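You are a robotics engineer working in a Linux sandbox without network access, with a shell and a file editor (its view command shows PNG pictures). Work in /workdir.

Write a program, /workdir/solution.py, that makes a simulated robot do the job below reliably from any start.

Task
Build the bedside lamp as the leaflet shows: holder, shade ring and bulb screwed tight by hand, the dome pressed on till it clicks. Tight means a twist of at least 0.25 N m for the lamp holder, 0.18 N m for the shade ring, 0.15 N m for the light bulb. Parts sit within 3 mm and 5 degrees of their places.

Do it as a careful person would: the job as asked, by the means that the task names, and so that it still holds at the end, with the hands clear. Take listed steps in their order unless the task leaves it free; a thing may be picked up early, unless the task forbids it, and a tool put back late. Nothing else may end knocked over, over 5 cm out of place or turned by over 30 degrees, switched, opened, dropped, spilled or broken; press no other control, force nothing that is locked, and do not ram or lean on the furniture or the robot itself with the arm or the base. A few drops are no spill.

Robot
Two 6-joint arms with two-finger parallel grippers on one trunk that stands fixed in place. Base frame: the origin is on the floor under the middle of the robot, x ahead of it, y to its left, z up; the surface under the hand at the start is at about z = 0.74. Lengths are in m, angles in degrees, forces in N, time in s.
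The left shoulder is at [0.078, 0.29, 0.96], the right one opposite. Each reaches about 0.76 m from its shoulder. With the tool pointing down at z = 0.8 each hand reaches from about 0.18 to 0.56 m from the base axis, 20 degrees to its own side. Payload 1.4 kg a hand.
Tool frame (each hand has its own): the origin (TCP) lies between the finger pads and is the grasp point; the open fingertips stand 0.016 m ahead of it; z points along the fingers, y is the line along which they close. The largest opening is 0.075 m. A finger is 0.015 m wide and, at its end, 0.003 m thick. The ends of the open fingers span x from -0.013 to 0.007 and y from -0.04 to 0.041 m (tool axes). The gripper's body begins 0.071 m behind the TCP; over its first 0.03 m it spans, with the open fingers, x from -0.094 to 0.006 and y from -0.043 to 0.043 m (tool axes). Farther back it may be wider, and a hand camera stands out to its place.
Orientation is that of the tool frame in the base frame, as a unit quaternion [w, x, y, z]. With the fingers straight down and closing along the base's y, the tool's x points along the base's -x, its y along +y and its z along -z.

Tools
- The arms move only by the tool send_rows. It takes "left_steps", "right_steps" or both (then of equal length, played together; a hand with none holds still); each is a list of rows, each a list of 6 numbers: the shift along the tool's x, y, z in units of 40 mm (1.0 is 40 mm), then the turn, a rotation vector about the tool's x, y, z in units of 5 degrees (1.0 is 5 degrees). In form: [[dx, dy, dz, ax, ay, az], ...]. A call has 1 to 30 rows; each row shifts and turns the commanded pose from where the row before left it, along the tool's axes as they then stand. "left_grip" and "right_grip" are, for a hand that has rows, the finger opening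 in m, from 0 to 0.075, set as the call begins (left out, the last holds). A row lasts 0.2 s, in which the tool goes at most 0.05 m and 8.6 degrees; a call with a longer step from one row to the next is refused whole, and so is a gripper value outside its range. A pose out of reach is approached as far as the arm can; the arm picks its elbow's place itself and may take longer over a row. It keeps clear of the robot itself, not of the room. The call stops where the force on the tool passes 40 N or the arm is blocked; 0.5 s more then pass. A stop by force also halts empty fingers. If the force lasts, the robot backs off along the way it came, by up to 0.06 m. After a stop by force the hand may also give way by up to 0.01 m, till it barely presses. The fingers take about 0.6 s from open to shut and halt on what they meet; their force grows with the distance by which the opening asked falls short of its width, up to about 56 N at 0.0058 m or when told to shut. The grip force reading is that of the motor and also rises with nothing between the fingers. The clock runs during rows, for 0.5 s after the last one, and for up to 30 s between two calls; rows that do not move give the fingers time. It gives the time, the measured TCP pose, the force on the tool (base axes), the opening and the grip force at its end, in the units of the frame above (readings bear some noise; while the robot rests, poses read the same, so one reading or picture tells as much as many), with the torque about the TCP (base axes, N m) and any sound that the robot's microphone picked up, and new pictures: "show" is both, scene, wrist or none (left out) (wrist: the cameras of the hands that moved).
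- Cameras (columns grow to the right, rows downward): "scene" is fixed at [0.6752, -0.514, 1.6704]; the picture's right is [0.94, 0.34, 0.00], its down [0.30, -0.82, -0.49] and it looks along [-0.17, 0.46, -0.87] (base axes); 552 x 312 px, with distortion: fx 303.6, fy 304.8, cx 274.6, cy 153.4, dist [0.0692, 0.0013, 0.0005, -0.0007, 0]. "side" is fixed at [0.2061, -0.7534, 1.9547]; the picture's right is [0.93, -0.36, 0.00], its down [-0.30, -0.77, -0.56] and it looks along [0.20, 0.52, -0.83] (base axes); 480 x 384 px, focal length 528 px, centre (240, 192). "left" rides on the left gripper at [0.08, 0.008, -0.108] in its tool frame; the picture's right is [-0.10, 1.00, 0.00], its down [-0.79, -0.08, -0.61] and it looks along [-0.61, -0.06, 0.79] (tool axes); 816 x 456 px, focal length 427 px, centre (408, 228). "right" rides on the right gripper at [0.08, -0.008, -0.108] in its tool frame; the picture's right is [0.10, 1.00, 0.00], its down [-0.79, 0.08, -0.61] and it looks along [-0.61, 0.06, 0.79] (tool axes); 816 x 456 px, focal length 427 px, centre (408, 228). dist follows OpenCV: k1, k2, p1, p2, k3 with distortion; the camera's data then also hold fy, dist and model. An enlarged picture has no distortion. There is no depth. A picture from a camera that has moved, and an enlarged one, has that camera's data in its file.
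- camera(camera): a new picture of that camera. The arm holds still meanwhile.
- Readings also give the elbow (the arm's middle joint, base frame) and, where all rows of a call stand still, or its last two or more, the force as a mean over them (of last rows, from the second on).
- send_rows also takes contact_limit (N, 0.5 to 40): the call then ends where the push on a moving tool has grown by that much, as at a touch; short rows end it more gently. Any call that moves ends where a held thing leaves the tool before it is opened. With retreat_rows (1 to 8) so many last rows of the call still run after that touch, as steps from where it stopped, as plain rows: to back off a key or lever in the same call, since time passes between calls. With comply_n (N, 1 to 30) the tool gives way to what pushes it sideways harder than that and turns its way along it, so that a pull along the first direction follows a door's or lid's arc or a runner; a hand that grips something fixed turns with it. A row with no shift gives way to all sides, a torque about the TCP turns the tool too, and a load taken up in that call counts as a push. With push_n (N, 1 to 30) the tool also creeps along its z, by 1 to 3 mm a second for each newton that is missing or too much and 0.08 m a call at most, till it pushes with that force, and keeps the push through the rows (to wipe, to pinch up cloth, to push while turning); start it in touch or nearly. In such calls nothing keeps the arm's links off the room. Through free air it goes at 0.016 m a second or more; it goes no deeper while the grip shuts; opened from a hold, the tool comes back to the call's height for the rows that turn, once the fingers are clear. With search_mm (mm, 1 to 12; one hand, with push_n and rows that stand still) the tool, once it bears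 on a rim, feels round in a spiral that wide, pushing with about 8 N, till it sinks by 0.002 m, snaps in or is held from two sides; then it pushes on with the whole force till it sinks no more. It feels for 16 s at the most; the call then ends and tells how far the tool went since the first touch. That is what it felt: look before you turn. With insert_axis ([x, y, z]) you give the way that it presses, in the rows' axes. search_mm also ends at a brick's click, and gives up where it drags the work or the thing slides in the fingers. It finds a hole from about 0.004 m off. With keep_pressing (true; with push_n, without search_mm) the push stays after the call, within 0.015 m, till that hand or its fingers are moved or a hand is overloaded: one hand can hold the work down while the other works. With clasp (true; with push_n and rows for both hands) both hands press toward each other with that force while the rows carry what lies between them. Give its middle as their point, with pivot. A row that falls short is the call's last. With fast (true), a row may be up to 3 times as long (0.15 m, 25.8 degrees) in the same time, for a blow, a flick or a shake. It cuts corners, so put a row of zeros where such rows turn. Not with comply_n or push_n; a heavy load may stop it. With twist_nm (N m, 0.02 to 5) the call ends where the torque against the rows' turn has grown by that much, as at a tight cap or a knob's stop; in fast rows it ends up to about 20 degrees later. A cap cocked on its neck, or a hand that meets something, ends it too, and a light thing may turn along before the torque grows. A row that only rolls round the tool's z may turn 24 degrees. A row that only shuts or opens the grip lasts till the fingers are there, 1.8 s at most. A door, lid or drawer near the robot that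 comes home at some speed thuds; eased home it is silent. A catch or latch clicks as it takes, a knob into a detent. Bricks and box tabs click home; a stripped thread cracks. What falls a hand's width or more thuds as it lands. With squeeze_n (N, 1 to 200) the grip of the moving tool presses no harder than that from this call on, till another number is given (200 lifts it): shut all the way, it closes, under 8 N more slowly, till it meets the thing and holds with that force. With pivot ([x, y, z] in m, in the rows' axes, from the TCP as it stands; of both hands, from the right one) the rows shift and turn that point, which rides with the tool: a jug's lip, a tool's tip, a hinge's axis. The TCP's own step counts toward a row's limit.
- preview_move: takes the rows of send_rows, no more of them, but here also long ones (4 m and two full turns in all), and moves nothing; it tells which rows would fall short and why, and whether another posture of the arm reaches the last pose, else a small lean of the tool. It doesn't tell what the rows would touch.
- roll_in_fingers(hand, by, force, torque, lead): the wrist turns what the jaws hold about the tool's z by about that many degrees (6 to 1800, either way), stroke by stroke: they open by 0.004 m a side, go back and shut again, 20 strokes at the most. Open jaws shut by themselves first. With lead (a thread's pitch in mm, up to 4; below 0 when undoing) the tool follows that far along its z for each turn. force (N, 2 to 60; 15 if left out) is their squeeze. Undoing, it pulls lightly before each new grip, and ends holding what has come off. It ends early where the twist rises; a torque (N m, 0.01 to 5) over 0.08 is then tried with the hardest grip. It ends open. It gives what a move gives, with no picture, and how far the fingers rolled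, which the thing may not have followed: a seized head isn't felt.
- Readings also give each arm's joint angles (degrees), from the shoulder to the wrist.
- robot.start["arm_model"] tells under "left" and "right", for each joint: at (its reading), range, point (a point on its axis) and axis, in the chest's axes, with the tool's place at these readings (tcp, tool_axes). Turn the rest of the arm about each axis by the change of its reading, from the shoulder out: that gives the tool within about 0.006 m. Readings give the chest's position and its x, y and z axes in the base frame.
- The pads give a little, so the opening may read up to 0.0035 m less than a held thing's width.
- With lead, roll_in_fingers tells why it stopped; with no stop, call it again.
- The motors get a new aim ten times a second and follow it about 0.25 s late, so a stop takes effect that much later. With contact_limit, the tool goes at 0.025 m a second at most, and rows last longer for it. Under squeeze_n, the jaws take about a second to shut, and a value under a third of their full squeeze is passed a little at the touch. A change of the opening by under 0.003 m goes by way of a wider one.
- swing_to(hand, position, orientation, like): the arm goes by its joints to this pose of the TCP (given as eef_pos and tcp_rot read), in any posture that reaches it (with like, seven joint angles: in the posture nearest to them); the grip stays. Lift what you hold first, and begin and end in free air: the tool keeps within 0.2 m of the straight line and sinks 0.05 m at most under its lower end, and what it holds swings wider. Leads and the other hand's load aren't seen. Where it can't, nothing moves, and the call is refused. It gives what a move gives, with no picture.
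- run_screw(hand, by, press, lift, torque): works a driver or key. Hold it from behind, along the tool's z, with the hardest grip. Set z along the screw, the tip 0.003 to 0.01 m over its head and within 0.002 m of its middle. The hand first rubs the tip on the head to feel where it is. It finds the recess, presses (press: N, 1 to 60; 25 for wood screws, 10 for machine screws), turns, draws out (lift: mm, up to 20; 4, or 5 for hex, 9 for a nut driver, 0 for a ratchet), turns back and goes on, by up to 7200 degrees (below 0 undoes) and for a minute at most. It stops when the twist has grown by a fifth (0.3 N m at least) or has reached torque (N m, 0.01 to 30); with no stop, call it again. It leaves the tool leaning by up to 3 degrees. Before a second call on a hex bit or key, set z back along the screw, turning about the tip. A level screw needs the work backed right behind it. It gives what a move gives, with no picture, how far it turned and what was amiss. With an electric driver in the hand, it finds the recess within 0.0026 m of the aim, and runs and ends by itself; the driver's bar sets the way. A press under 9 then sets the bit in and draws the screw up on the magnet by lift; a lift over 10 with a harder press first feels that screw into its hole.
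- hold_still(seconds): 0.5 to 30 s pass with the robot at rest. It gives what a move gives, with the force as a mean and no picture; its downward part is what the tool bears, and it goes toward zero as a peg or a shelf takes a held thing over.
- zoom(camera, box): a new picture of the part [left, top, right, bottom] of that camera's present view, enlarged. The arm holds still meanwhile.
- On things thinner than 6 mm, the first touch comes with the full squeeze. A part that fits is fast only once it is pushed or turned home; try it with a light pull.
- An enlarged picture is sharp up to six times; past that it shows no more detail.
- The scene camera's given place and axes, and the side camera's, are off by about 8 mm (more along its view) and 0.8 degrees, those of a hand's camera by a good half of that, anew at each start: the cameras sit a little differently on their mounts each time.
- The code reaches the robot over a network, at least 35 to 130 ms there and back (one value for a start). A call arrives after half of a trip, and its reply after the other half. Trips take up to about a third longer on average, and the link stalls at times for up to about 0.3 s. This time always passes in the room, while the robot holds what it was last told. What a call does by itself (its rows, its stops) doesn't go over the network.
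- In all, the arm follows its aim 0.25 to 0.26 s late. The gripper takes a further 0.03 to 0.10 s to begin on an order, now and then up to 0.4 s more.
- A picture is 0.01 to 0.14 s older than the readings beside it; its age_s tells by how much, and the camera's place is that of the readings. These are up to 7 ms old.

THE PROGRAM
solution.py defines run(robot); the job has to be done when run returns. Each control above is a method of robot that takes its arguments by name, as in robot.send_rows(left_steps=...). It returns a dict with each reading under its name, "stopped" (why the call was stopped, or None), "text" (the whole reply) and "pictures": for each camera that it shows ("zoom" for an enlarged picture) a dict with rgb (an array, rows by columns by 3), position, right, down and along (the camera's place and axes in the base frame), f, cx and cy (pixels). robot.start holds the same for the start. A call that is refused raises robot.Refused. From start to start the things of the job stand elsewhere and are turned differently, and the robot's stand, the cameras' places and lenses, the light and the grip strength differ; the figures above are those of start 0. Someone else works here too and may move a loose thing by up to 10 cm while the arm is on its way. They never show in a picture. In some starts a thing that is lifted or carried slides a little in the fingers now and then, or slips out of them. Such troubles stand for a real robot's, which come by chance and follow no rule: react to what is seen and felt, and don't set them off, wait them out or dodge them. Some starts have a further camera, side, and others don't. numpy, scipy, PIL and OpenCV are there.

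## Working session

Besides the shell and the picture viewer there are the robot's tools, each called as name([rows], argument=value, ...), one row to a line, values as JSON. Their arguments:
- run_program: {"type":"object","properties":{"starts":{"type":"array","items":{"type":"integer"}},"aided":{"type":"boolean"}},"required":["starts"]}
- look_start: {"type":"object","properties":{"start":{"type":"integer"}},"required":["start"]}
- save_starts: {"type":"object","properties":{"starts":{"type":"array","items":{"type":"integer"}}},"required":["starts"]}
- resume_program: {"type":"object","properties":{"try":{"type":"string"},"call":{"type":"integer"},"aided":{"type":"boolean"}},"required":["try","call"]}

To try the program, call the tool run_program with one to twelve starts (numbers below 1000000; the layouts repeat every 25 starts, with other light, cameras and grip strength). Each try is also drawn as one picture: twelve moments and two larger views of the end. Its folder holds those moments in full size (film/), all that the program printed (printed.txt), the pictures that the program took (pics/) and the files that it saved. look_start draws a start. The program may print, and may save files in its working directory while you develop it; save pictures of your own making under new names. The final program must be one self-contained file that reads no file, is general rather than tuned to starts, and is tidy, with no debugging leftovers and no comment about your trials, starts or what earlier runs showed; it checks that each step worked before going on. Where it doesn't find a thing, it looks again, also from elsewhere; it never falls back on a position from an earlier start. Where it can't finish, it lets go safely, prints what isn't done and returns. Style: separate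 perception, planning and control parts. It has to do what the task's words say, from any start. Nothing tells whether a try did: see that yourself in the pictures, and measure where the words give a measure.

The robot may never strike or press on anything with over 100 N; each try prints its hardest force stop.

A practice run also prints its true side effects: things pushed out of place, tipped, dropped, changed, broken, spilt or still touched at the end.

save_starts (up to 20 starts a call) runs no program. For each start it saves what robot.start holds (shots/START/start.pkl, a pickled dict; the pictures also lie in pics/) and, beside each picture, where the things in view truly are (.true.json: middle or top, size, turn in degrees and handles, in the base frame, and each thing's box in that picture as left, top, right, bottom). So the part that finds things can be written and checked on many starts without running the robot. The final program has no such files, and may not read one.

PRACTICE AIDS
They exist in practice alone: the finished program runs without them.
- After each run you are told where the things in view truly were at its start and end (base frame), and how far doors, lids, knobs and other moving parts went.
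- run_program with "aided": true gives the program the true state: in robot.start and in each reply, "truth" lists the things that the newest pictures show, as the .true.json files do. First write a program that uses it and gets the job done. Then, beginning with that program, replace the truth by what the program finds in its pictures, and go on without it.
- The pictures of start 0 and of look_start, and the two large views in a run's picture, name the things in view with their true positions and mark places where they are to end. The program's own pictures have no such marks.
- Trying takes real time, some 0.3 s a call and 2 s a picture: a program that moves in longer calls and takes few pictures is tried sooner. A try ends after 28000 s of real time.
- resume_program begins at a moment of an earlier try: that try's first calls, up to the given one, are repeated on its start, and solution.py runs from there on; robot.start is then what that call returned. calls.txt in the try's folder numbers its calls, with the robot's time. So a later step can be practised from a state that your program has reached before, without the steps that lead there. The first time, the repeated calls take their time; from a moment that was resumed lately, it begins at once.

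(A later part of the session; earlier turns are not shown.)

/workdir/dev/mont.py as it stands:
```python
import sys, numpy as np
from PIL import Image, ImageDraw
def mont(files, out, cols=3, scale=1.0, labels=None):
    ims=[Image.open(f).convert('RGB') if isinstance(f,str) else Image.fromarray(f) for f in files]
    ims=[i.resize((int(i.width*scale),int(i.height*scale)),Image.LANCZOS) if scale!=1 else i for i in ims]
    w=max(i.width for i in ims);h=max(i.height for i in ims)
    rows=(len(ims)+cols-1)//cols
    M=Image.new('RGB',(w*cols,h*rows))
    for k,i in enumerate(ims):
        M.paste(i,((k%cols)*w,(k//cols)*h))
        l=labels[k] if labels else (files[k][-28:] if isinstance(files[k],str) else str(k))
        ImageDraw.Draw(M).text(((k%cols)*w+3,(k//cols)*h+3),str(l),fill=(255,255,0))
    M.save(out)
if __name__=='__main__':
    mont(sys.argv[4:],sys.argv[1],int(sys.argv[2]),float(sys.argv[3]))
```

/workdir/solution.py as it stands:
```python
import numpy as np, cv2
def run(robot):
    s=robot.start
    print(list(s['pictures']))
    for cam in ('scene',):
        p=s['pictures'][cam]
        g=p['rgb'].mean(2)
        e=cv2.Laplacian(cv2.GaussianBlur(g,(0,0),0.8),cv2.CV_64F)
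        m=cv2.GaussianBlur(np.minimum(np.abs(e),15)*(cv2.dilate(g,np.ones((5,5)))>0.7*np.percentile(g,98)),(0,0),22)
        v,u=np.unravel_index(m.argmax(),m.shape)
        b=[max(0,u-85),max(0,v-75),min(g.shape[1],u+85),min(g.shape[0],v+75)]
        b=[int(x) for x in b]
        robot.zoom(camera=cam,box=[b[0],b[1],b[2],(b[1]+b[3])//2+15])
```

run_program(starts=[1,2,3,4,5,6,7,8,9,10,11,12])

```text
start 1: the program ran to its end; ended at 0 s after 1 calls; force stops 0; side effects: none; picture: runs/005_start1/film.png
truly, at the start (base frame, m): lamp foot middle [0.592, -0.075, 0.811], turned 105.0 degrees; foot cover middle [0.331, 0.02, 0.757], turned 34.0 degrees; brass collar middle [0.564, 0.245, 0.745], turned -131.0 degrees; wooden sleeve middle [0.368, 0.251, 0.76], turned 137.0 degrees; green bead middle [0.467, -0.102, 0.752], turned -67.0 degrees; brass collar middle [0.489, 0.049, 0.745], turned -70.0 degrees; dark spacer middle [0.447, 0.357, 0.745], turned -163.0 degrees; lamp shade middle [0.533, -0.24, 0.76], turned -82.0 degrees; lamp holder middle [0.351, -0.124, 0.762], turned 100.0 degrees; shade ring middle [0.402, -0.244, 0.748], turned -20.0 degrees; light bulb middle [0.299, -0.39, 0.778], turned 53.0 degrees; opal dome middle [0.445, -0.46, 0.778], turned -145.0 degrees; bulb stand middle [0.295, -0.27, 0.751], turned -90.0 degrees
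truly, at the end (base frame, m): lamp foot middle [0.592, -0.075, 0.811], turned 105.0 degrees; foot cover middle [0.331, 0.02, 0.757], turned 34.0 degrees; brass collar middle [0.564, 0.245, 0.745], turned -131.0 degrees; wooden sleeve middle [0.368, 0.251, 0.76], turned 137.0 degrees; green bead middle [0.467, -0.102, 0.752], turned -67.0 degrees; brass collar middle [0.489, 0.049, 0.745], turned -70.0 degrees; dark spacer middle [0.447, 0.357, 0.745], turned -163.0 degrees; lamp shade middle [0.533, -0.24, 0.76], turned -82.0 degrees; lamp holder middle [0.351, -0.124, 0.762], turned 100.0 degrees; shade ring middle [0.402, -0.244, 0.748], turned -20.0 degrees; light bulb middle [0.299, -0.39, 0.778], turned 53.0 degrees; opal dome middle [0.445, -0.46, 0.778], turned -145.0 degrees; bulb stand middle [0.295, -0.27, 0.751], turned -90.0 degrees
['scene', 'right', 'left', 'side']

start 2: the program ran to its end; ended at 0 s after 1 calls; force stops 0; side effects: none; picture: runs/005_start2/film.png
truly, at the start (base frame, m): lamp foot middle [0.594, -0.022, 0.811], turned 157.0 degrees; foot cover middle [0.331, 0.165, 0.757], turned 114.0 degrees; brass collar middle [0.528, 0.227, 0.745], turned 22.0 degrees; wooden sleeve middle [0.486, 0.173, 0.76], turned -12.0 degrees; green bead middle [0.458, 0.066, 0.752], turned -12.0 degrees; brass collar middle [0.378, 0.377, 0.745], turned 161.0 degrees; dark spacer middle [0.272, -0.02, 0.745], turned 55.0 degrees; lamp shade middle [0.564, -0.201, 0.76], turned 168.0 degrees; lamp holder middle [0.372, -0.111, 0.762], turned -141.0 degrees; shade ring middle [0.271, -0.123, 0.748], turned 176.0 degrees; light bulb middle [0.343, -0.389, 0.778], turned -60.0 degrees; opal dome middle [0.507, -0.436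, 0.778], turned 37.0 degrees; bulb stand middle [0.295, -0.27, 0.751], turned -90.0 degrees
truly, at the end (base frame, m): lamp foot middle [0.594, -0.022, 0.811], turned 157.0 degrees; foot cover middle [0.331, 0.165, 0.757], turned 114.0 degrees; brass collar middle [0.528, 0.227, 0.745], turned 22.0 degrees; wooden sleeve middle [0.486, 0.173, 0.76], turned -12.0 degrees; green bead middle [0.458, 0.066, 0.752], turned -12.0 degrees; brass collar middle [0.378, 0.377, 0.745], turned 161.0 degrees; dark spacer middle [0.272, -0.02, 0.745], turned 55.0 degrees; lamp shade middle [0.564, -0.201, 0.76], turned 168.0 degrees; lamp holder middle [0.372, -0.111, 0.762], turned -141.0 degrees; shade ring middle [0.271, -0.123, 0.748], turned 176.0 degrees; light bulb middle [0.343, -0.389, 0.778], turned -60.0 degrees; opal dome middle [0.507, -0.436, 0.778], turned 37.0 degrees; bulb stand middle [0.295, -0.27, 0.751], turned -90.0 degrees
['scene', 'right', 'left', 'side']

start 3: the program ran to its end; ended at 0 s after 1 calls; force stops 0; side effects: none; picture: runs/005_start3/film.png
truly, at the start (base frame, m): lamp foot middle [0.528, -0.125, 0.811], turned 144.0 degrees; foot cover middle [0.33, -0.024, 0.757], turned 19.0 degrees; brass collar middle [0.51, 0.252, 0.745], turned 152.0 degrees; wooden sleeve middle [0.325, 0.221, 0.76], turned 167.0 degrees; green bead middle [0.445, 0.136, 0.752], turned 41.0 degrees; brass collar middle [0.338, 0.137, 0.745], turned 44.0 degrees; dark spacer middle [0.494, 0.06, 0.745], turned 16.0 degrees; lamp shade middle [0.543, -0.347, 0.76], turned -44.0 degrees; lamp holder middle [0.373, -0.212, 0.762], turned 107.0 degrees; shade ring middle [0.372, -0.291, 0.748], turned -83.0 degrees; light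 bulb middle [0.242, -0.205, 0.778], turned -94.0 degrees; opal dome middle [0.331, -0.458, 0.778], turned -65.0 degrees; bulb stand middle [0.295, -0.27, 0.751], turned -90.0 degrees
truly, at the end (base frame, m): lamp foot middle [0.528, -0.125, 0.811], turned 144.0 degrees; foot cover middle [0.33, -0.024, 0.757], turned 19.0 degrees; brass collar middle [0.51, 0.252, 0.745], turned 152.0 degrees; wooden sleeve middle [0.325, 0.221, 0.76], turned 167.0 degrees; green bead middle [0.445, 0.136, 0.752], turned 41.0 degrees; brass collar middle [0.338, 0.137, 0.745], turned 44.0 degrees; dark spacer middle [0.494, 0.06, 0.745], turned 16.0 degrees; lamp shade middle [0.543, -0.347, 0.76], turned -44.0 degrees; lamp holder middle [0.373, -0.212, 0.762], turned 107.0 degrees; shade ring middle [0.372, -0.291, 0.748], turned -83.0 degrees; light bulb middle [0.242, -0.205, 0.778], turned -94.0 degrees; opal dome middle [0.331, -0.458, 0.778], turned -65.0 degrees; bulb stand middle [0.295, -0.27, 0.751], turned -90.0 degrees
['scene', 'right', 'left', 'side']

start 4: the program ran to its end; ended at 0 s after 1 calls; force stops 0; side effects: none; picture: runs/005_start4/film.png
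truly, at the start (base frame, m): lamp foot middle [0.674, -0.045, 0.811], turned -43.0 degrees; foot cover middle [0.427, 0.097, 0.757], turned -79.0 degrees; brass collar middle [0.502, -0.032, 0.745], turned -86.0 degrees; wooden sleeve middle [0.523, 0.219, 0.76], turned 165.0 degrees; green bead middle [0.627, 0.124, 0.752], turned -59.0 degrees; brass collar middle [0.661, 0.271, 0.745], turned 78.0 degrees; dark spacer middle [0.53, -0.208, 0.745], turned 7.0 degrees; lamp shade middle [0.68, -0.362, 0.76], turned -27.0 degrees; lamp holder middle [0.391, -0.21, 0.762], turned 100.0 degrees; shade ring middle [0.513, -0.32, 0.748], turned -85.0 degrees; light bulb middle [0.348, -0.327, 0.778], turned 66.0 degrees; opal dome middle [0.479, -0.462, 0.778], turned -102.0 degrees; bulb stand middle [0.395, -0.32, 0.751], turned -90.0 degrees
truly, at the end (base frame, m): lamp foot middle [0.674, -0.045, 0.811], turned -43.0 degrees; foot cover middle [0.427, 0.097, 0.757], turned -79.0 degrees; brass collar middle [0.502, -0.032, 0.745], turned -86.0 degrees; wooden sleeve middle [0.523, 0.219, 0.76], turned 165.0 degrees; green bead middle [0.627, 0.124, 0.752], turned -59.0 degrees; brass collar middle [0.661, 0.271, 0.745], turned 78.0 degrees; dark spacer middle [0.53, -0.208, 0.745], turned 7.0 degrees; lamp shade middle [0.68, -0.362, 0.76], turned -27.0 degrees; lamp holder middle [0.391, -0.21, 0.762], turned 100.0 degrees; shade ring middle [0.513, -0.32, 0.748], turned -85.0 degrees; light bulb middle [0.348, -0.327, 0.778], turned 66.0 degrees; opal dome middle [0.479, -0.462, 0.778], turned -102.0 degrees; bulb stand middle [0.395, -0.32, 0.751], turned -90.0 degrees
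['scene', 'right', 'left', 'side']

start 5: the program ran to its end; ended at 0 s after 1 calls; force stops 0; side effects: none; picture: runs/005_start5/film.png
truly, at the start (base frame, m): lamp foot middle [0.459, -0.064, 0.811], turned -32.0 degrees; foot cover middle [0.46, 0.13, 0.757], turned 94.0 degrees; brass collar middle [0.724, 0.156, 0.745], turned -14.0 degrees; wooden sleeve middle [0.641, 0.241, 0.76], turned 117.0 degrees; green bead middle [0.658, -0.093, 0.752], turned 37.0 degrees; brass collar middle [0.596, 0.03, 0.745], turned 162.0 degrees; dark spacer middle [0.469, 0.261, 0.745], turned -170.0 degrees; lamp shade middle [0.649, -0.265, 0.76], turned 83.0 degrees; lamp holder middle [0.377, -0.224, 0.762], turned -83.0 degrees; shade ring middle [0.452, -0.328, 0.748], turned 16.0 degrees; light bulb middle [0.484, -0.204, 0.783], turned -99.0 degrees; opal dome middle [0.466, -0.506, 0.778], turned 38.0 degrees; bulb stand middle [0.484, -0.204, 0.751], turned -99.0 degrees
truly, at the end (base frame, m): lamp foot middle [0.459, -0.064, 0.811], turned -32.0 degrees; foot cover middle [0.46, 0.13, 0.757], turned 94.0 degrees; brass collar middle [0.724, 0.156, 0.745], turned -14.0 degrees; wooden sleeve middle [0.641, 0.241, 0.76], turned 117.0 degrees; green bead middle [0.658, -0.093, 0.752], turned 37.0 degrees; brass collar middle [0.596, 0.03, 0.745], turned 162.0 degrees; dark spacer middle [0.469, 0.261, 0.745], turned -170.0 degrees; lamp shade middle [0.649, -0.265, 0.76], turned 83.0 degrees; lamp holder middle [0.377, -0.224, 0.762], turned -83.0 degrees; shade ring middle [0.452, -0.328, 0.748], turned 16.0 degrees; light bulb middle [0.484, -0.204, 0.783], turned -99.0 degrees; opal dome middle [0.466, -0.506, 0.778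], turned 38.0 degrees; bulb stand middle [0.484, -0.204, 0.751], turned -99.0 degrees
['scene', 'right', 'left', 'side']

start 6: the program ran to its end; ended at 0 s after 1 calls; force stops 0; side effects: none; picture: runs/005_start6/film.png
truly, at the start (base frame, m): lamp foot middle [0.6, 0.012, 0.811], turned 93.0 degrees; foot cover middle [0.431, 0.029, 0.757], turned -53.0 degrees; brass collar middle [0.492, 0.228, 0.745], turned 92.0 degrees; wooden sleeve middle [0.589, 0.229, 0.76], turned 71.0 degrees; green bead middle [0.336, 0.22, 0.752], turned 99.0 degrees; brass collar middle [0.3, -0.036, 0.745], turned 133.0 degrees; dark spacer middle [0.589, -0.096, 0.745], turned 168.0 degrees; lamp shade middle [0.57, -0.234, 0.76], turned -94.0 degrees; lamp holder middle [0.388, -0.124, 0.762], turned -45.0 degrees; shade ring middle [0.384, -0.225, 0.748], turned 42.0 degrees; light bulb middle [0.296, -0.285, 0.778], turned -91.0 degrees; opal dome middle [0.476, -0.441, 0.778], turned -56.0 degrees; bulb stand middle [0.283, -0.324, 0.751], turned -115.0 degrees
truly, at the end (base frame, m): lamp foot middle [0.6, 0.012, 0.811], turned 93.0 degrees; foot cover middle [0.431, 0.029, 0.757], turned -53.0 degrees; brass collar middle [0.492, 0.228, 0.745], turned 92.0 degrees; wooden sleeve middle [0.589, 0.229, 0.76], turned 71.0 degrees; green bead middle [0.336, 0.22, 0.752], turned 99.0 degrees; brass collar middle [0.3, -0.036, 0.745], turned 133.0 degrees; dark spacer middle [0.589, -0.096, 0.745], turned 168.0 degrees; lamp shade middle [0.57, -0.234, 0.76], turned -94.0 degrees; lamp holder middle [0.388, -0.124, 0.762], turned -45.0 degrees; shade ring middle [0.384, -0.225, 0.748], turned 42.0 degrees; light bulb middle [0.296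, -0.285, 0.778], turned -91.0 degrees; opal dome middle [0.476, -0.441, 0.778], turned -56.0 degrees; bulb stand middle [0.283, -0.324, 0.751], turned -115.0 degrees
['scene', 'right', 'left', 'side']

start 7: the program ran to its end; ended at 0 s after 1 calls; force stops 0; side effects: none; picture: runs/005_start7/film.png
truly, at the start (base frame, m): lamp foot middle [0.59, 0.002, 0.811], turned 100.0 degrees; foot cover middle [0.429, 0.046, 0.757], turned -8.0 degrees; brass collar middle [0.544, 0.126, 0.745], turned 81.0 degrees; wooden sleeve middle [0.328, 0.246, 0.76], turned 162.0 degrees; green bead middle [0.597, 0.334, 0.752], turned -123.0 degrees; brass collar middle [0.512, 0.409, 0.745], turned 152.0 degrees; dark spacer middle [0.312, 0.067, 0.745], turned -148.0 degrees; lamp shade middle [0.625, -0.197, 0.76], turned -32.0 degrees; lamp holder middle [0.419, -0.138, 0.762], turned 64.0 degrees; shade ring middle [0.456, -0.227, 0.748], turned -126.0 degrees; light bulb middle [0.322, -0.16, 0.778], turned 69.0 degrees; opal dome middle [0.365, -0.361, 0.778], turned -12.0 degrees; bulb stand middle [0.345, -0.22, 0.751], turned -90.0 degrees
truly, at the end (base frame, m): lamp foot middle [0.59, 0.002, 0.811], turned 100.0 degrees; foot cover middle [0.429, 0.046, 0.757], turned -8.0 degrees; brass collar middle [0.544, 0.126, 0.745], turned 81.0 degrees; wooden sleeve middle [0.328, 0.246, 0.76], turned 162.0 degrees; green bead middle [0.597, 0.334, 0.752], turned -123.0 degrees; brass collar middle [0.512, 0.409, 0.745], turned 152.0 degrees; dark spacer middle [0.312, 0.067, 0.745], turned -148.0 degrees; lamp shade middle [0.625, -0.197, 0.76], turned -32.0 degrees; lamp holder middle [0.419, -0.138, 0.762], turned 64.0 degrees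; shade ring middle [0.456, -0.227, 0.748], turned -126.0 degrees; light bulb middle [0.322, -0.16, 0.778], turned 69.0 degrees; opal dome middle [0.365, -0.361, 0.778], turned -12.0 degrees; bulb stand middle [0.345, -0.22, 0.751], turned -90.0 degrees
['scene', 'right', 'left', 'side']

start 8: the program ran to its end; ended at 0 s after 1 calls; force stops 0; side effects: none; picture: runs/005_start8/film.png
truly, at the start (base frame, m): lamp foot middle [0.64, -0.125, 0.811], turned 106.0 degrees; foot cover middle [0.418, 0.114, 0.757], turned -125.0 degrees; brass collar middle [0.649, 0.081, 0.745], turned -46.0 degrees; wooden sleeve middle [0.532, -0.149, 0.76], turned 40.0 degrees; green bead middle [0.526, 0.267, 0.752], turned 113.0 degrees; brass collar middle [0.344, -0.087, 0.745], turned 37.0 degrees; dark spacer middle [0.569, 0.096, 0.745], turned -116.0 degrees; lamp shade middle [0.607, -0.366, 0.76], turned 86.0 degrees; lamp holder middle [0.44, -0.138, 0.762], turned -130.0 degrees; shade ring middle [0.478, -0.221, 0.748], turned -86.0 degrees; light bulb middle [0.338, -0.278, 0.778], turned 20.0 degrees; opal dome middle [0.397, -0.553, 0.778], turned 111.0 degrees; bulb stand middle [0.347, -0.324, 0.751], turned -89.0 degrees
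truly, at the end (base frame, m): lamp foot middle [0.64, -0.125, 0.811], turned 106.0 degrees; foot cover middle [0.418, 0.114, 0.757], turned -125.0 degrees; brass collar middle [0.649, 0.081, 0.745], turned -46.0 degrees; wooden sleeve middle [0.532, -0.149, 0.76], turned 40.0 degrees; green bead middle [0.526, 0.267, 0.752], turned 113.0 degrees; brass collar middle [0.344, -0.087, 0.745], turned 37.0 degrees; dark spacer middle [0.569, 0.096, 0.745], turned -116.0 degrees; lamp shade middle [0.607, -0.366, 0.76], turned 86.0 degrees; lamp holder middle [0.44, -0.138, 0.762], turned -130.0 degrees; shade ring middle [0.478, -0.221, 0.748], turned -86.0 degrees; light bulb middle [0.338, -0.278, 0.778], turned 20.0 degrees; opal dome middle [0.397, -0.553, 0.778], turned 111.0 degrees; bulb stand middle [0.347, -0.324, 0.751], turned -89.0 degrees
['scene', 'right', 'left', 'side']

start 9: the program ran to its end; ended at 0 s after 1 calls; force stops 0; side effects: none; picture: runs/005_start9/film.png
truly, at the start (base frame, m): lamp foot middle [0.57, -0.153, 0.811], turned 158.0 degrees; foot cover middle [0.555, 0.141, 0.757], turned 8.0 degrees; brass collar middle [0.451, -0.088, 0.745], turned -172.0 degrees; wooden sleeve middle [0.562, 0.264, 0.76], turned 156.0 degrees; green bead middle [0.437, 0.236, 0.752], turned -47.0 degrees; brass collar middle [0.444, 0.093, 0.745], turned -156.0 degrees; dark spacer middle [0.483, 0.016, 0.745], turned -45.0 degrees; lamp shade middle [0.685, -0.352, 0.76], turned 8.0 degrees; lamp holder middle [0.391, -0.225, 0.762], turned -98.0 degrees; shade ring middle [0.493, -0.365, 0.748], turned -101.0 degrees; light bulb middle [0.36, -0.306, 0.778], turned -115.0 degrees; opal dome middle [0.507, -0.527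, 0.778], turned 78.0 degrees; bulb stand middle [0.403, -0.301, 0.751], turned -98.0 degrees
truly, at the end (base frame, m): lamp foot middle [0.57, -0.153, 0.811], turned 158.0 degrees; foot cover middle [0.555, 0.141, 0.757], turned 8.0 degrees; brass collar middle [0.451, -0.088, 0.745], turned -172.0 degrees; wooden sleeve middle [0.562, 0.264, 0.76], turned 156.0 degrees; green bead middle [0.437, 0.236, 0.752], turned -47.0 degrees; brass collar middle [0.444, 0.093, 0.745], turned -156.0 degrees; dark spacer middle [0.483, 0.016, 0.745], turned -45.0 degrees; lamp shade middle [0.685, -0.352, 0.76], turned 8.0 degrees; lamp holder middle [0.391, -0.225, 0.762], turned -98.0 degrees; shade ring middle [0.493, -0.365, 0.748], turned -101.0 degrees; light bulb middle [0.36, -0.306, 0.778], turned -115.0 degrees; opal dome middle [0.507, -0.527, 0.778], turned 78.0 degrees; bulb stand middle [0.403, -0.301, 0.751], turned -98.0 degrees
['scene', 'right', 'left', 'side']

start 10: the program ran to its end; ended at 0 s after 1 calls; force stops 0; side effects: none; picture: runs/005_start10/film.png
truly, at the start (base frame, m): lamp foot middle [0.516, -0.117, 0.811], turned 1.0 degrees; foot cover middle [0.396, 0.144, 0.757], turned -40.0 degrees; brass collar middle [0.583, 0.259, 0.745], turned 142.0 degrees; wooden sleeve middle [0.522, 0.216, 0.76], turned -122.0 degrees; green bead middle [0.709, 0.12, 0.752], turned 93.0 degrees; brass collar middle [0.56, 0.084, 0.745], turned 64.0 degrees; dark spacer middle [0.662, 0.016, 0.745], turned 152.0 degrees; lamp shade middle [0.643, -0.288, 0.76], turned -78.0 degrees; lamp holder middle [0.384, -0.21, 0.762], turned -88.0 degrees; shade ring middle [0.474, -0.259, 0.748], turned -167.0 degrees;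 light bulb middle [0.373, -0.456, 0.778], turned 76.0 degrees; opal dome middle [0.525, -0.533, 0.778], turned -161.0 degrees; bulb stand middle [0.395, -0.32, 0.751], turned -90.0 degrees
truly, at the end (base frame, m): lamp foot middle [0.516, -0.117, 0.811], turned 1.0 degrees; foot cover middle [0.396, 0.144, 0.757], turned -40.0 degrees; brass collar middle [0.583, 0.259, 0.745], turned 142.0 degrees; wooden sleeve middle [0.522, 0.216, 0.76], turned -122.0 degrees; green bead middle [0.709, 0.12, 0.752], turned 93.0 degrees; brass collar middle [0.56, 0.084, 0.745], turned 64.0 degrees; dark spacer middle [0.662, 0.016, 0.745], turned 152.0 degrees; lamp shade middle [0.643, -0.288, 0.76], turned -78.0 degrees; lamp holder middle [0.384, -0.21, 0.762], turned -88.0 degrees; shade ring middle [0.474, -0.259, 0.748], turned -167.0 degrees; light bulb middle [0.373, -0.456, 0.778], turned 76.0 degrees; opal dome middle [0.525, -0.533, 0.778], turned -161.0 degrees; bulb stand middle [0.395, -0.32, 0.751], turned -90.0 degrees
['scene', 'right', 'left', 'side']

start 11: the program ran to its end; ended at 0 s after 1 calls; force stops 0; side effects: none; picture: runs/005_start11/film.png
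truly, at the start (base frame, m): lamp foot middle [0.706, -0.009, 0.811], turned -26.0 degrees; foot cover middle [0.736, 0.223, 0.757], turned -135.0 degrees; brass collar middle [0.469, 0.301, 0.745], turned -169.0 degrees; wooden sleeve middle [0.583, 0.156, 0.76], turned -10.0 degrees; green bead middle [0.522, 0.025, 0.752], turned -106.0 degrees; brass collar middle [0.456, 0.393, 0.745], turned -176.0 degrees; dark spacer middle [0.452, 0.073, 0.745], turned -78.0 degrees; lamp shade middle [0.739, -0.242, 0.76], turned 33.0 degrees; lamp holder middle [0.51, -0.098, 0.762], turned -174.0 degrees; shade ring middle [0.548, -0.186, 0.748], turned -97.0 degrees; light bulb middle [0.421, -0.213, 0.783], turned -88.0 degrees; opal dome middle [0.509, -0.352, 0.778], turned -161.0 degrees; bulb stand middle [0.421, -0.213, 0.751], turned -88.0 degrees
truly, at the end (base frame, m): lamp foot middle [0.706, -0.009, 0.811], turned -26.0 degrees; foot cover middle [0.736, 0.223, 0.757], turned -135.0 degrees; brass collar middle [0.469, 0.301, 0.745], turned -169.0 degrees; wooden sleeve middle [0.583, 0.156, 0.76], turned -10.0 degrees; green bead middle [0.522, 0.025, 0.752], turned -106.0 degrees; brass collar middle [0.456, 0.393, 0.745], turned -176.0 degrees; dark spacer middle [0.452, 0.073, 0.745], turned -78.0 degrees; lamp shade middle [0.739, -0.242, 0.76], turned 33.0 degrees; lamp holder middle [0.51, -0.098, 0.762], turned -174.0 degrees; shade ring middle [0.548, -0.186, 0.748], turned -97.0 degrees; light bulb middle [0.421, -0.213, 0.783], turned -88.0 degrees; opal dome middle [0.509, -0.352, 0.778], turned -161.0 degrees; bulb stand middle [0.421, -0.213, 0.751], turned -88.0 degrees
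['scene', 'right', 'left', 'side']

start 12: the program ran to its end; ended at 0 s after 1 calls; force stops 0; side effects: none; picture: runs/005_start12/film.png
truly, at the start (base frame, m): lamp foot middle [0.501, -0.183, 0.811], turned 108.0 degrees; foot cover middle [0.367, 0.0, 0.757], turned -109.0 degrees; brass collar middle [0.313, 0.173, 0.745], turned -75.0 degrees; wooden sleeve middle [0.524, -0.002, 0.76], turned 44.0 degrees; green bead middle [0.622, -0.1, 0.752], turned 52.0 degrees; brass collar middle [0.451, 0.158, 0.745], turned 85.0 degrees; dark spacer middle [0.602, 0.13, 0.745], turned -96.0 degrees; lamp shade middle [0.655, -0.389, 0.76], turned 4.0 degrees; lamp holder middle [0.337, -0.131, 0.762], turned -85.0 degrees; shade ring middle [0.479, -0.374, 0.748], turned 3.0 degrees; light bulb middle [0.365, -0.366, 0.778], turned 30.0 degrees; opal dome middle [0.424, -0.54, 0.778], turned -75.0 degrees; bulb stand middle [0.394, -0.332, 0.751], turned -99.0 degrees
truly, at the end (base frame, m): lamp foot middle [0.501, -0.183, 0.811], turned 108.0 degrees; foot cover middle [0.367, 0.0, 0.757], turned -109.0 degrees; brass collar middle [0.313, 0.173, 0.745], turned -75.0 degrees; wooden sleeve middle [0.524, -0.002, 0.76], turned 44.0 degrees; green bead middle [0.622, -0.1, 0.752], turned 52.0 degrees; brass collar middle [0.451, 0.158, 0.745], turned 85.0 degrees; dark spacer middle [0.602, 0.13, 0.745], turned -96.0 degrees; lamp shade middle [0.655, -0.389, 0.76], turned 4.0 degrees; lamp holder middle [0.337, -0.131, 0.762], turned -85.0 degrees; shade ring middle [0.479, -0.374, 0.748], turned 3.0 degrees; light bulb middle [0.365, -0.366, 0.778], turned 30.0 degrees; opal dome middle [0.424, -0.54, 0.778], turned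 -75.0 degrees; bulb stand middle [0.394, -0.332, 0.751], turned -99.0 degrees
['scene', 'right', 'left', 'side']
```

```bash
cd /workdir; python3 dev/mont.py view/a.png 3 1 $(for i in $(seq 1 12); do echo runs/005_start$i/pics/001_zoom.png; done)
```

```text
(no output)
```

View /workdir/view/a.png

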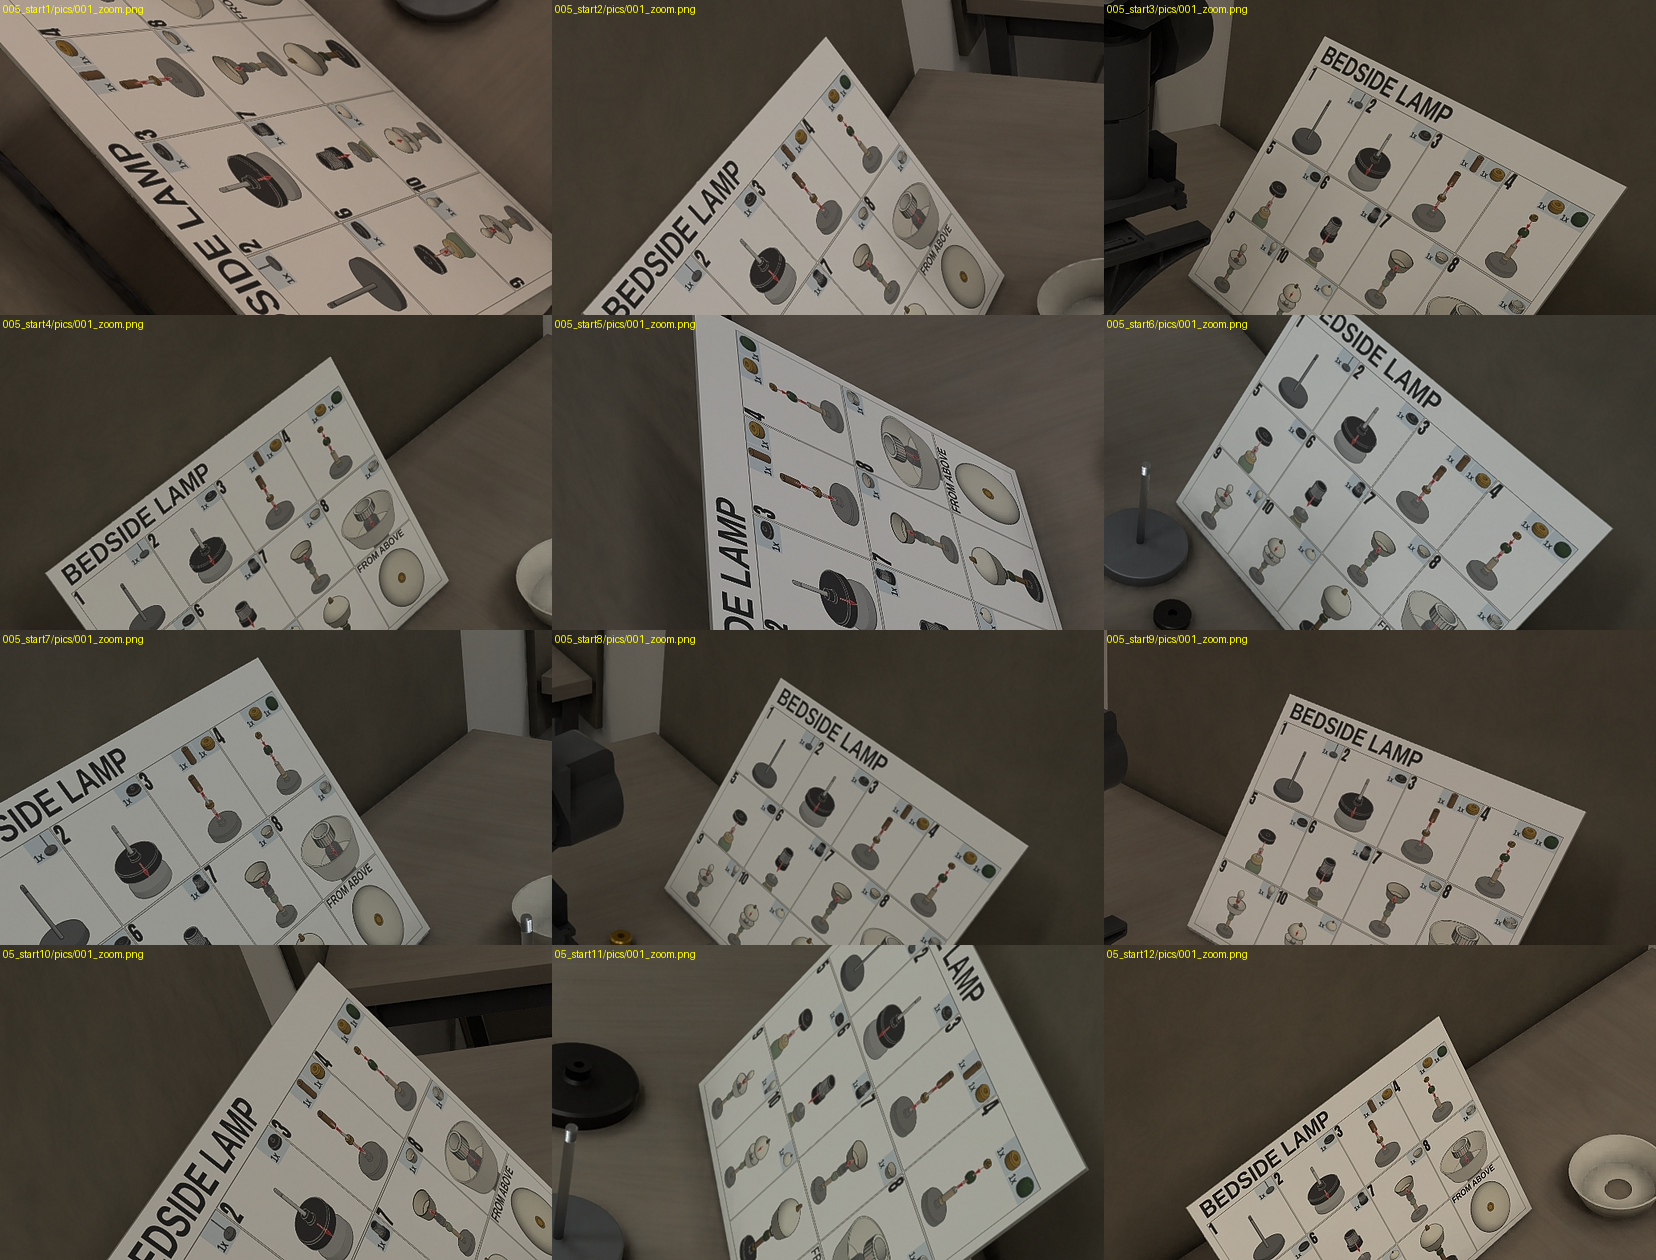

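```bash
cd /workdir; cat > dev/kin.py <<'E'
import numpy as np, pickle
from scipy.spatial.transform import Rotation as Rot
def rotv(v): return Rot.from_rotvec(v).as_matrix()
class Arm:
    def __init__(s,m):
        idx=[0,1,3,4,5,6]
        s.P=np.array(m['point'])[idx]+[0,0,0.96];A=np.array(m['axis'])[idx];s.A=A/np.linalg.norm(A,axis=1)[:,None]
        s.q0=np.radians(m['at'])[idx];s.lim=np.radians(m['range'])[idx]
        s.T=np.array(m['tcp'])+[0,0,0.96];s.R=Rot.from_matrix(np.array(m['tool_axes']).T).as_matrix()
    def fk(s,q,jac=False):
        R=np.eye(3);t=np.zeros(3);Ps=[];As=[]
        for i in range(6):
            p=R@s.P[i]+t;a=R@s.A[i];Ps.append(p);As.append(a)
            r=rotv(a*(q[i]-s.q0[i]));R=r@R;t=r@(t-p)+p
        T=R@s.T+t;Rt=R@s.R
        if jac:
            J=np.array([np.r_[np.cross(a,T-p),a] for p,a in zip(Ps,As)]).T
            return T,Rt,J,np.array(Ps)
        return T,Rt
    def ik(s,T,R,q=None):
        q=s.q0.copy() if q is None else q.copy()
        for it in range(60):
            t,r,J,_=s.fk(q,True)
            e=np.r_[T-t,Rot.from_matrix(R@r.T).as_rotvec()]
            if np.abs(e).max()<1e-4: return q,True
            dq=np.linalg.solve(J.T@J+1e-5*np.eye(6),J.T@e)
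            dq*=min(1,0.4/np.abs(dq).max())
            q=np.clip(q+dq,s.lim[:,0],s.lim[:,1])
        return q,False
DOWN=np.diag([-1.,1,-1])
def ori(yaw,pitch=0):
    return rotv([0,0,np.radians(yaw)])@rotv([0,-np.radians(pitch),0])@DOWN
d=pickle.load(open('/workdir/shots/0/start.pkl','rb'))
ARM={k:Arm(d['arm_model'][k]) for k in('left','right')}
if __name__=='__main__':
    a=ARM['right']
    for pitch in(0,15,30,45,60,90):
      print('pitch',pitch)
      for z in(0.75,0.8,0.9,0.95,1.0,1.03,1.06,1.1):
        ok=[r for r in np.arange(0.1,0.8,0.01) if a.ik(np.array([0.06+r,-0.3,z]),ori(0,pitch))[1]]
        print('  z',z,(round(ok[0],2),round(ok[-1],2)) if ok else None,end=';')
      print()
E
python3 dev/kin.py | sed 's/np.float64//g'
```

```text
pitch 0
  z 0.75 ((0.1), (0.49));  z 0.8 ((0.1), (0.48));  z 0.9 ((0.1), (0.45));  z 0.95 ((0.1), (0.41));  z 1.0 ((0.1), (0.35));  z 1.03 ((0.18), (0.27));  z 1.06 None;  z 1.1 None;
pitch 15
  z 0.75 ((0.12), (0.55));  z 0.8 ((0.1), (0.54));  z 0.9 ((0.1), (0.52));  z 0.95 ((0.1), (0.5));  z 1.0 ((0.1), (0.46));  z 1.03 ((0.1), (0.43));  z 1.06 ((0.14), (0.39));  z 1.1 None;
pitch 30
  z 0.75 ((0.19), (0.61));  z 0.8 ((0.15), (0.61));  z 0.9 ((0.1), (0.58));  z 0.95 ((0.1), (0.56));  z 1.0 ((0.1), (0.54));  z 1.03 ((0.1), (0.52));  z 1.06 ((0.1), (0.49));  z 1.1 ((0.13), (0.46));
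pitch 45
  z 0.75 ((0.25), (0.67));  z 0.8 ((0.24), (0.67));  z 0.9 ((0.11), (0.65));  z 0.95 ((0.1), (0.63));  z 1.0 ((0.1), (0.61));  z 1.03 ((0.1), (0.59));  z 1.06 ((0.1), (0.57));  z 1.1 ((0.1), (0.54));
pitch 60
  z 0.75 ((0.33), (0.71));  z 0.8 ((0.3), (0.72));  z 0.9 ((0.18), (0.71));  z 0.95 ((0.16), (0.7));  z 1.0 ((0.11), (0.68));  z 1.03 ((0.11), (0.66));  z 1.06 ((0.1), (0.65));  z 1.1 ((0.1), (0.62));
pitch 90
  z 0.75 ((0.59), (0.74));  z 0.8 ((0.57), (0.76));  z 0.9 ((0.47), (0.77));  z 0.95 ((0.34), (0.77));  z 1.0 ((0.24), (0.76));  z 1.03 ((0.23), (0.76));  z 1.06 ((0.21), (0.75));  z 1.1 ((0.18), (0.74));
```

```bash
cd /workdir; cat > dev/truth.py <<'E'
import json,numpy as np
def truth(s):
    T={}
    for c in ['scene','side','left','right']:
        for t in json.load(open(f'/workdir/shots/{s}/pics/000_{c}.true.json'))['things']:
            T[(t['name'],tuple(t['centre']))]=t
    return list(T.values())
E
python3 - <<'E'
import sys; sys.path.insert(0,'dev')
from truth import *
import cv2
names=['lamp foot','foot cover','brass collar','wooden sleeve','green bead','dark spacer','lamp holder','lamp shade','shade ring','light bulb','opal dome']
img=np.full((5*330,5*330,3),255,np.uint8)
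col={'lamp foot':(128,128,128),'foot cover':(0,0,0),'brass collar':(0,180,220),'wooden sleeve':(30,80,160),'green bead':(0,140,0),'dark spacer':(60,60,60),'lamp holder':(120,0,0),'lamp shade':(200,200,0),'shade ring':(200,0,200),'light bulb':(0,0,255),'opal dome':(200,200,200),'bulb stand':(100,160,255),'leaflet':(0,0,0)}
for s in range(25):
    T=truth(s);o=[]
    ox,oy=(s%5)*330,(s//5)*330
    px=lambda x,y:(int(ox+150-y*250),int(oy+290-x*250))
    for y,r in((0.3,0.55),(-0.3,0.35),(-0.3,0.62),(0.3,0.62)): cv2.circle(img,px(0.06,y),int(r*250),(220,220,255) if r>0.6 else (200,255,200),1) if False else None
    sub=img[oy:oy+330,ox:ox+330]
    p2=lambda x,y:(int(150-y*250),int(290-x*250))
    for y,r in((0.3,0.52),(-0.3,0.35),(-0.3,0.63),(0.3,0.63)): cv2.circle(sub,p2(0.06,y),int(r*250),(180,180,255) if r>0.6 else (120,230,120),1)
    cv2.putText(sub,str(s),(5,20),0,0.7,(0,0,0));cv2.rectangle(sub,(0,0),(329,329),(0,0,0))
    for t in T:
        if t['name']!='leaflet': cv2.circle(sub,p2(*t['centre'][:2]),int(t['size'][0]*125),col[t['name']],-1)
    for n in names:
        for t in T:
            if t['name']==n:
                x,y=t['centre'][:2]
                l,r=np.hypot(x-.06,y-.3),np.hypot(x-.06,y+.3)
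                if min(l,r)>0.58:o.append(f"{n.split()[1]} {'L' if l<r else 'R'}{min(l,r):.3f}")
    print(s,o)
cv2.imwrite('view/a.png',img)
E
```

```text
0 ['foot L0.590', 'shade R0.604']
1 []
2 ['foot R0.602']
3 []
4 ['foot R0.665', 'collar L0.602', 'bead L0.594', 'shade R0.623']
5 ['collar L0.679', 'collar L0.600', 'sleeve L0.584', 'bead R0.633', 'shade R0.590']
6 ['foot L0.612']
7 ['foot L0.608']
8 ['foot R0.606', 'collar L0.628']
9 ['shade R0.627']
10 ['bead L0.673', 'spacer L0.666', 'shade R0.583']
11 ['foot R0.709', 'cover L0.680', 'shade R0.681']
12 ['bead R0.597', 'shade R0.602']
13 ['cover L0.643', 'collar L0.619', 'shade R0.649']
14 []
15 []
16 ['foot L0.641', 'shade R0.595']
17 ['shade R0.671', 'dome R0.664']
18 ['bead L0.702']
19 ['shade R0.604']
20 []
21 ['foot R0.593', 'bead L0.586', 'shade R0.615']
22 ['collar L0.658', 'spacer R0.603']
23 ['collar L0.589', 'sleeve L0.587']
24 ['cover L0.615', 'collar R0.613', 'collar L0.601', 'shade R0.619']
```

View /workdir/view/a.png

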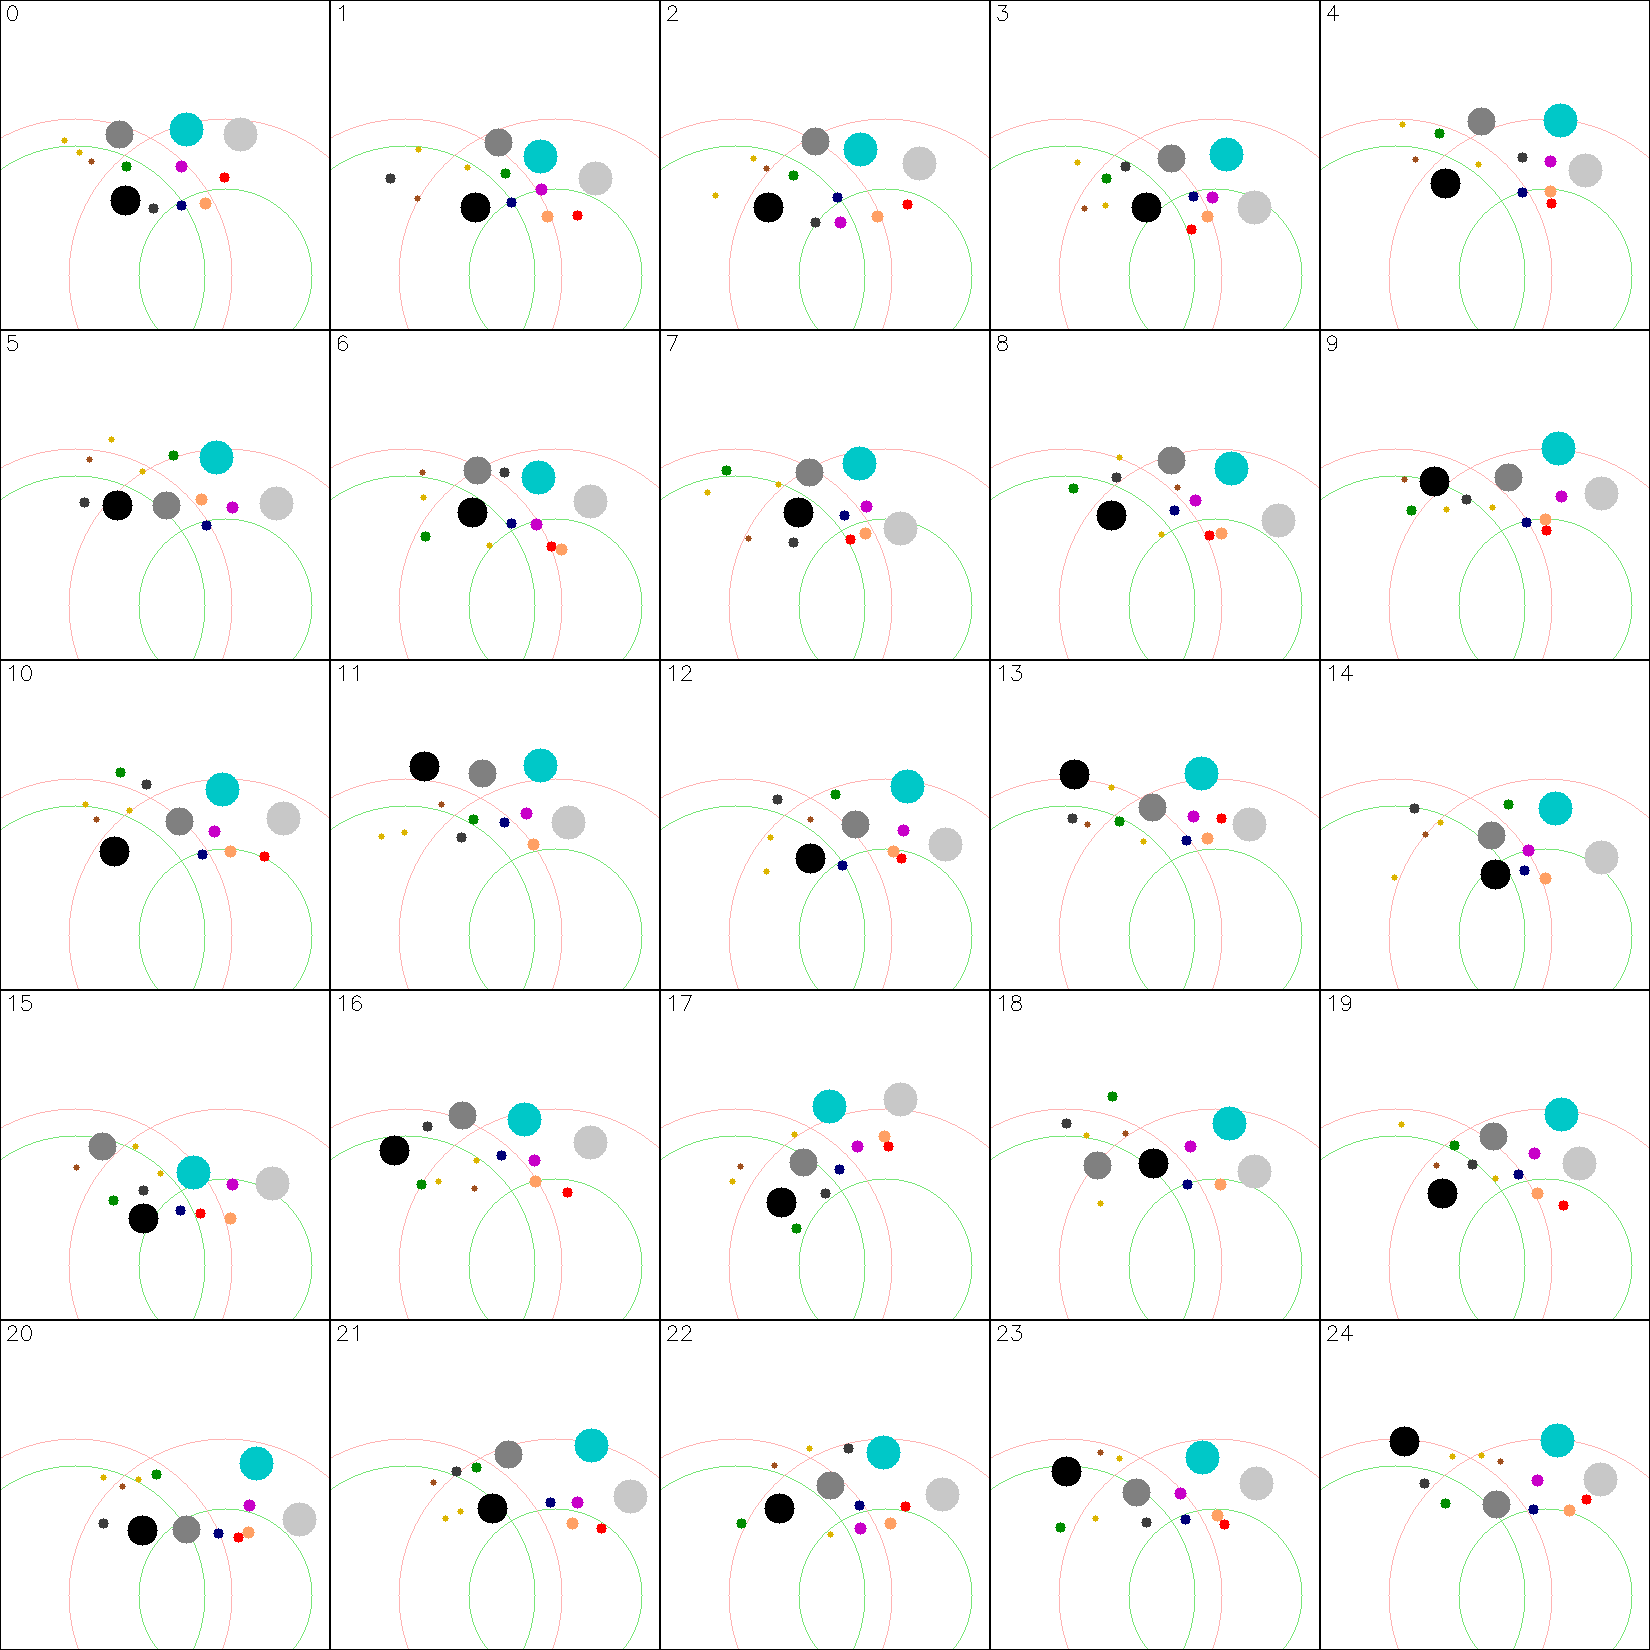

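```bash
cd /workdir; cat > dev/lib0.py <<'E'
import numpy as np, pickle, os, time
from scipy.spatial.transform import Rotation as Rot
def rotv(v): return Rot.from_rotvec(v).as_matrix()
def q2R(q): return Rot.from_quat([q[1],q[2],q[3],q[0]]).as_matrix()
DOWN=np.diag([-1.,1,-1])
def ori(yaw,pitch=0): return rotv([0,0,np.radians(yaw)])@rotv([0,-np.radians(pitch),0])@DOWN
LOG=[]
def keep(tag,r):
    LOG.append((tag,r)); return r
def dump(): pickle.dump(LOG,open('log.pkl','wb'))
class H:
    def __init__(s,robot,side):
        s.robot=robot;s.side=side;s.r=robot.start
        s.p,s.R=s.read()
    def read(s): return np.array(s.r[s.side+'_eef_pos']),q2R(s.r[s.side+'_tcp_rot'])
    def rows(s,p,R,step=0.025,ang=5):
        rv=Rot.from_matrix(s.R.T@R).as_rotvec()
        n=max(1,int(np.ceil(max(np.linalg.norm(p-s.p)/step,np.degrees(np.linalg.norm(rv))/ang))))
        n=min(n,28)
        out=[];Rk=s.R
        for k in range(n):
            out.append([float(x) for x in np.r_[Rk.T@(p-s.p)/n/0.04,np.degrees(rv)/n/5]]);Rk=Rk@rotv(rv/n)
        return out
    def go(s,p,R=None,step=0.025,pad=1,tag='go',**k):
        p=np.array(p,float);R=s.R if R is None else R
        if 'grip' in k: k[s.side+'_grip']=k.pop('grip')
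        s.r=keep(tag,s.robot.send_rows(**{s.side+'_steps':s.rows(p,R,step)+[[0]*6]*pad},**k))
        s.p,s.R=p,R
        LOG.append(('cmd',(s.side,p,R)))
        return s.r
    def err(s):
        p,R=s.read()
        return f"err mm {np.round((p-s.p)*1000,1)} deg {np.round(np.degrees(Rot.from_matrix(R@s.R.T).as_rotvec()),1)} F {s.r[s.side+'_wrist_force']} t {s.r['clock']} {s.r['stopped'] or ''}"
def proj(pic,X):
    d=np.array(X)-pic['position'];z=d@pic['along']
    return np.array([d@pic['right']/z*pic['f']+pic['cx'],d@pic['down']/z*pic['f']+pic['cy']])
E
cat > dev/exp.py <<'E'
def run(robot):
    print(os.getcwd(), os.path.exists('/workdir/dev/lib0.py'))
    t0=time.time()
    keep('start',robot.start)
    R=H(robot,'right');L=H(robot,'left')
    R.go([0.35,-0.2,0.9],ori(0)); print(R.err())
    for k in range(2): R.go(R.p); print('still',R.err())
    for k in range(8): R.go(R.p+[0.001,0,0]); print('+x',R.err())
    for k in range(8): R.go(R.p+[-0.001,0,0]); print('-x',R.err())
    for k in range(6): R.go(R.p+[0,0.002,0]); print('+y',R.err())
    for k in range(6): R.go(R.p+[0,-0.002,0]); print('-y',R.err())
    for k in range(8): R.go(R.p+[0,0,0.002]); print('+z',R.err())
    for k in range(8): R.go(R.p+[0,0,-0.002]); print('-z',R.err())
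    print('real',time.time()-t0)
    R.go([0.45,-0.25,0.92],ori(0,30)); print(R.err())
    R.go([0.60,-0.3,0.92],ori(0,40)); print(R.err())
    R.go([0.35,-0.2,0.9],ori(0)); print(R.err())
    R.go([0.35,-0.2,0.9],ori(60)); print(R.err())
    R.go([0.35,-0.2,0.9],ori(0)); print(R.err())
    print('real',time.time()-t0)
    dump()
E
cat dev/lib0.py dev/exp.py > solution.py
```

```text
(no output)
```

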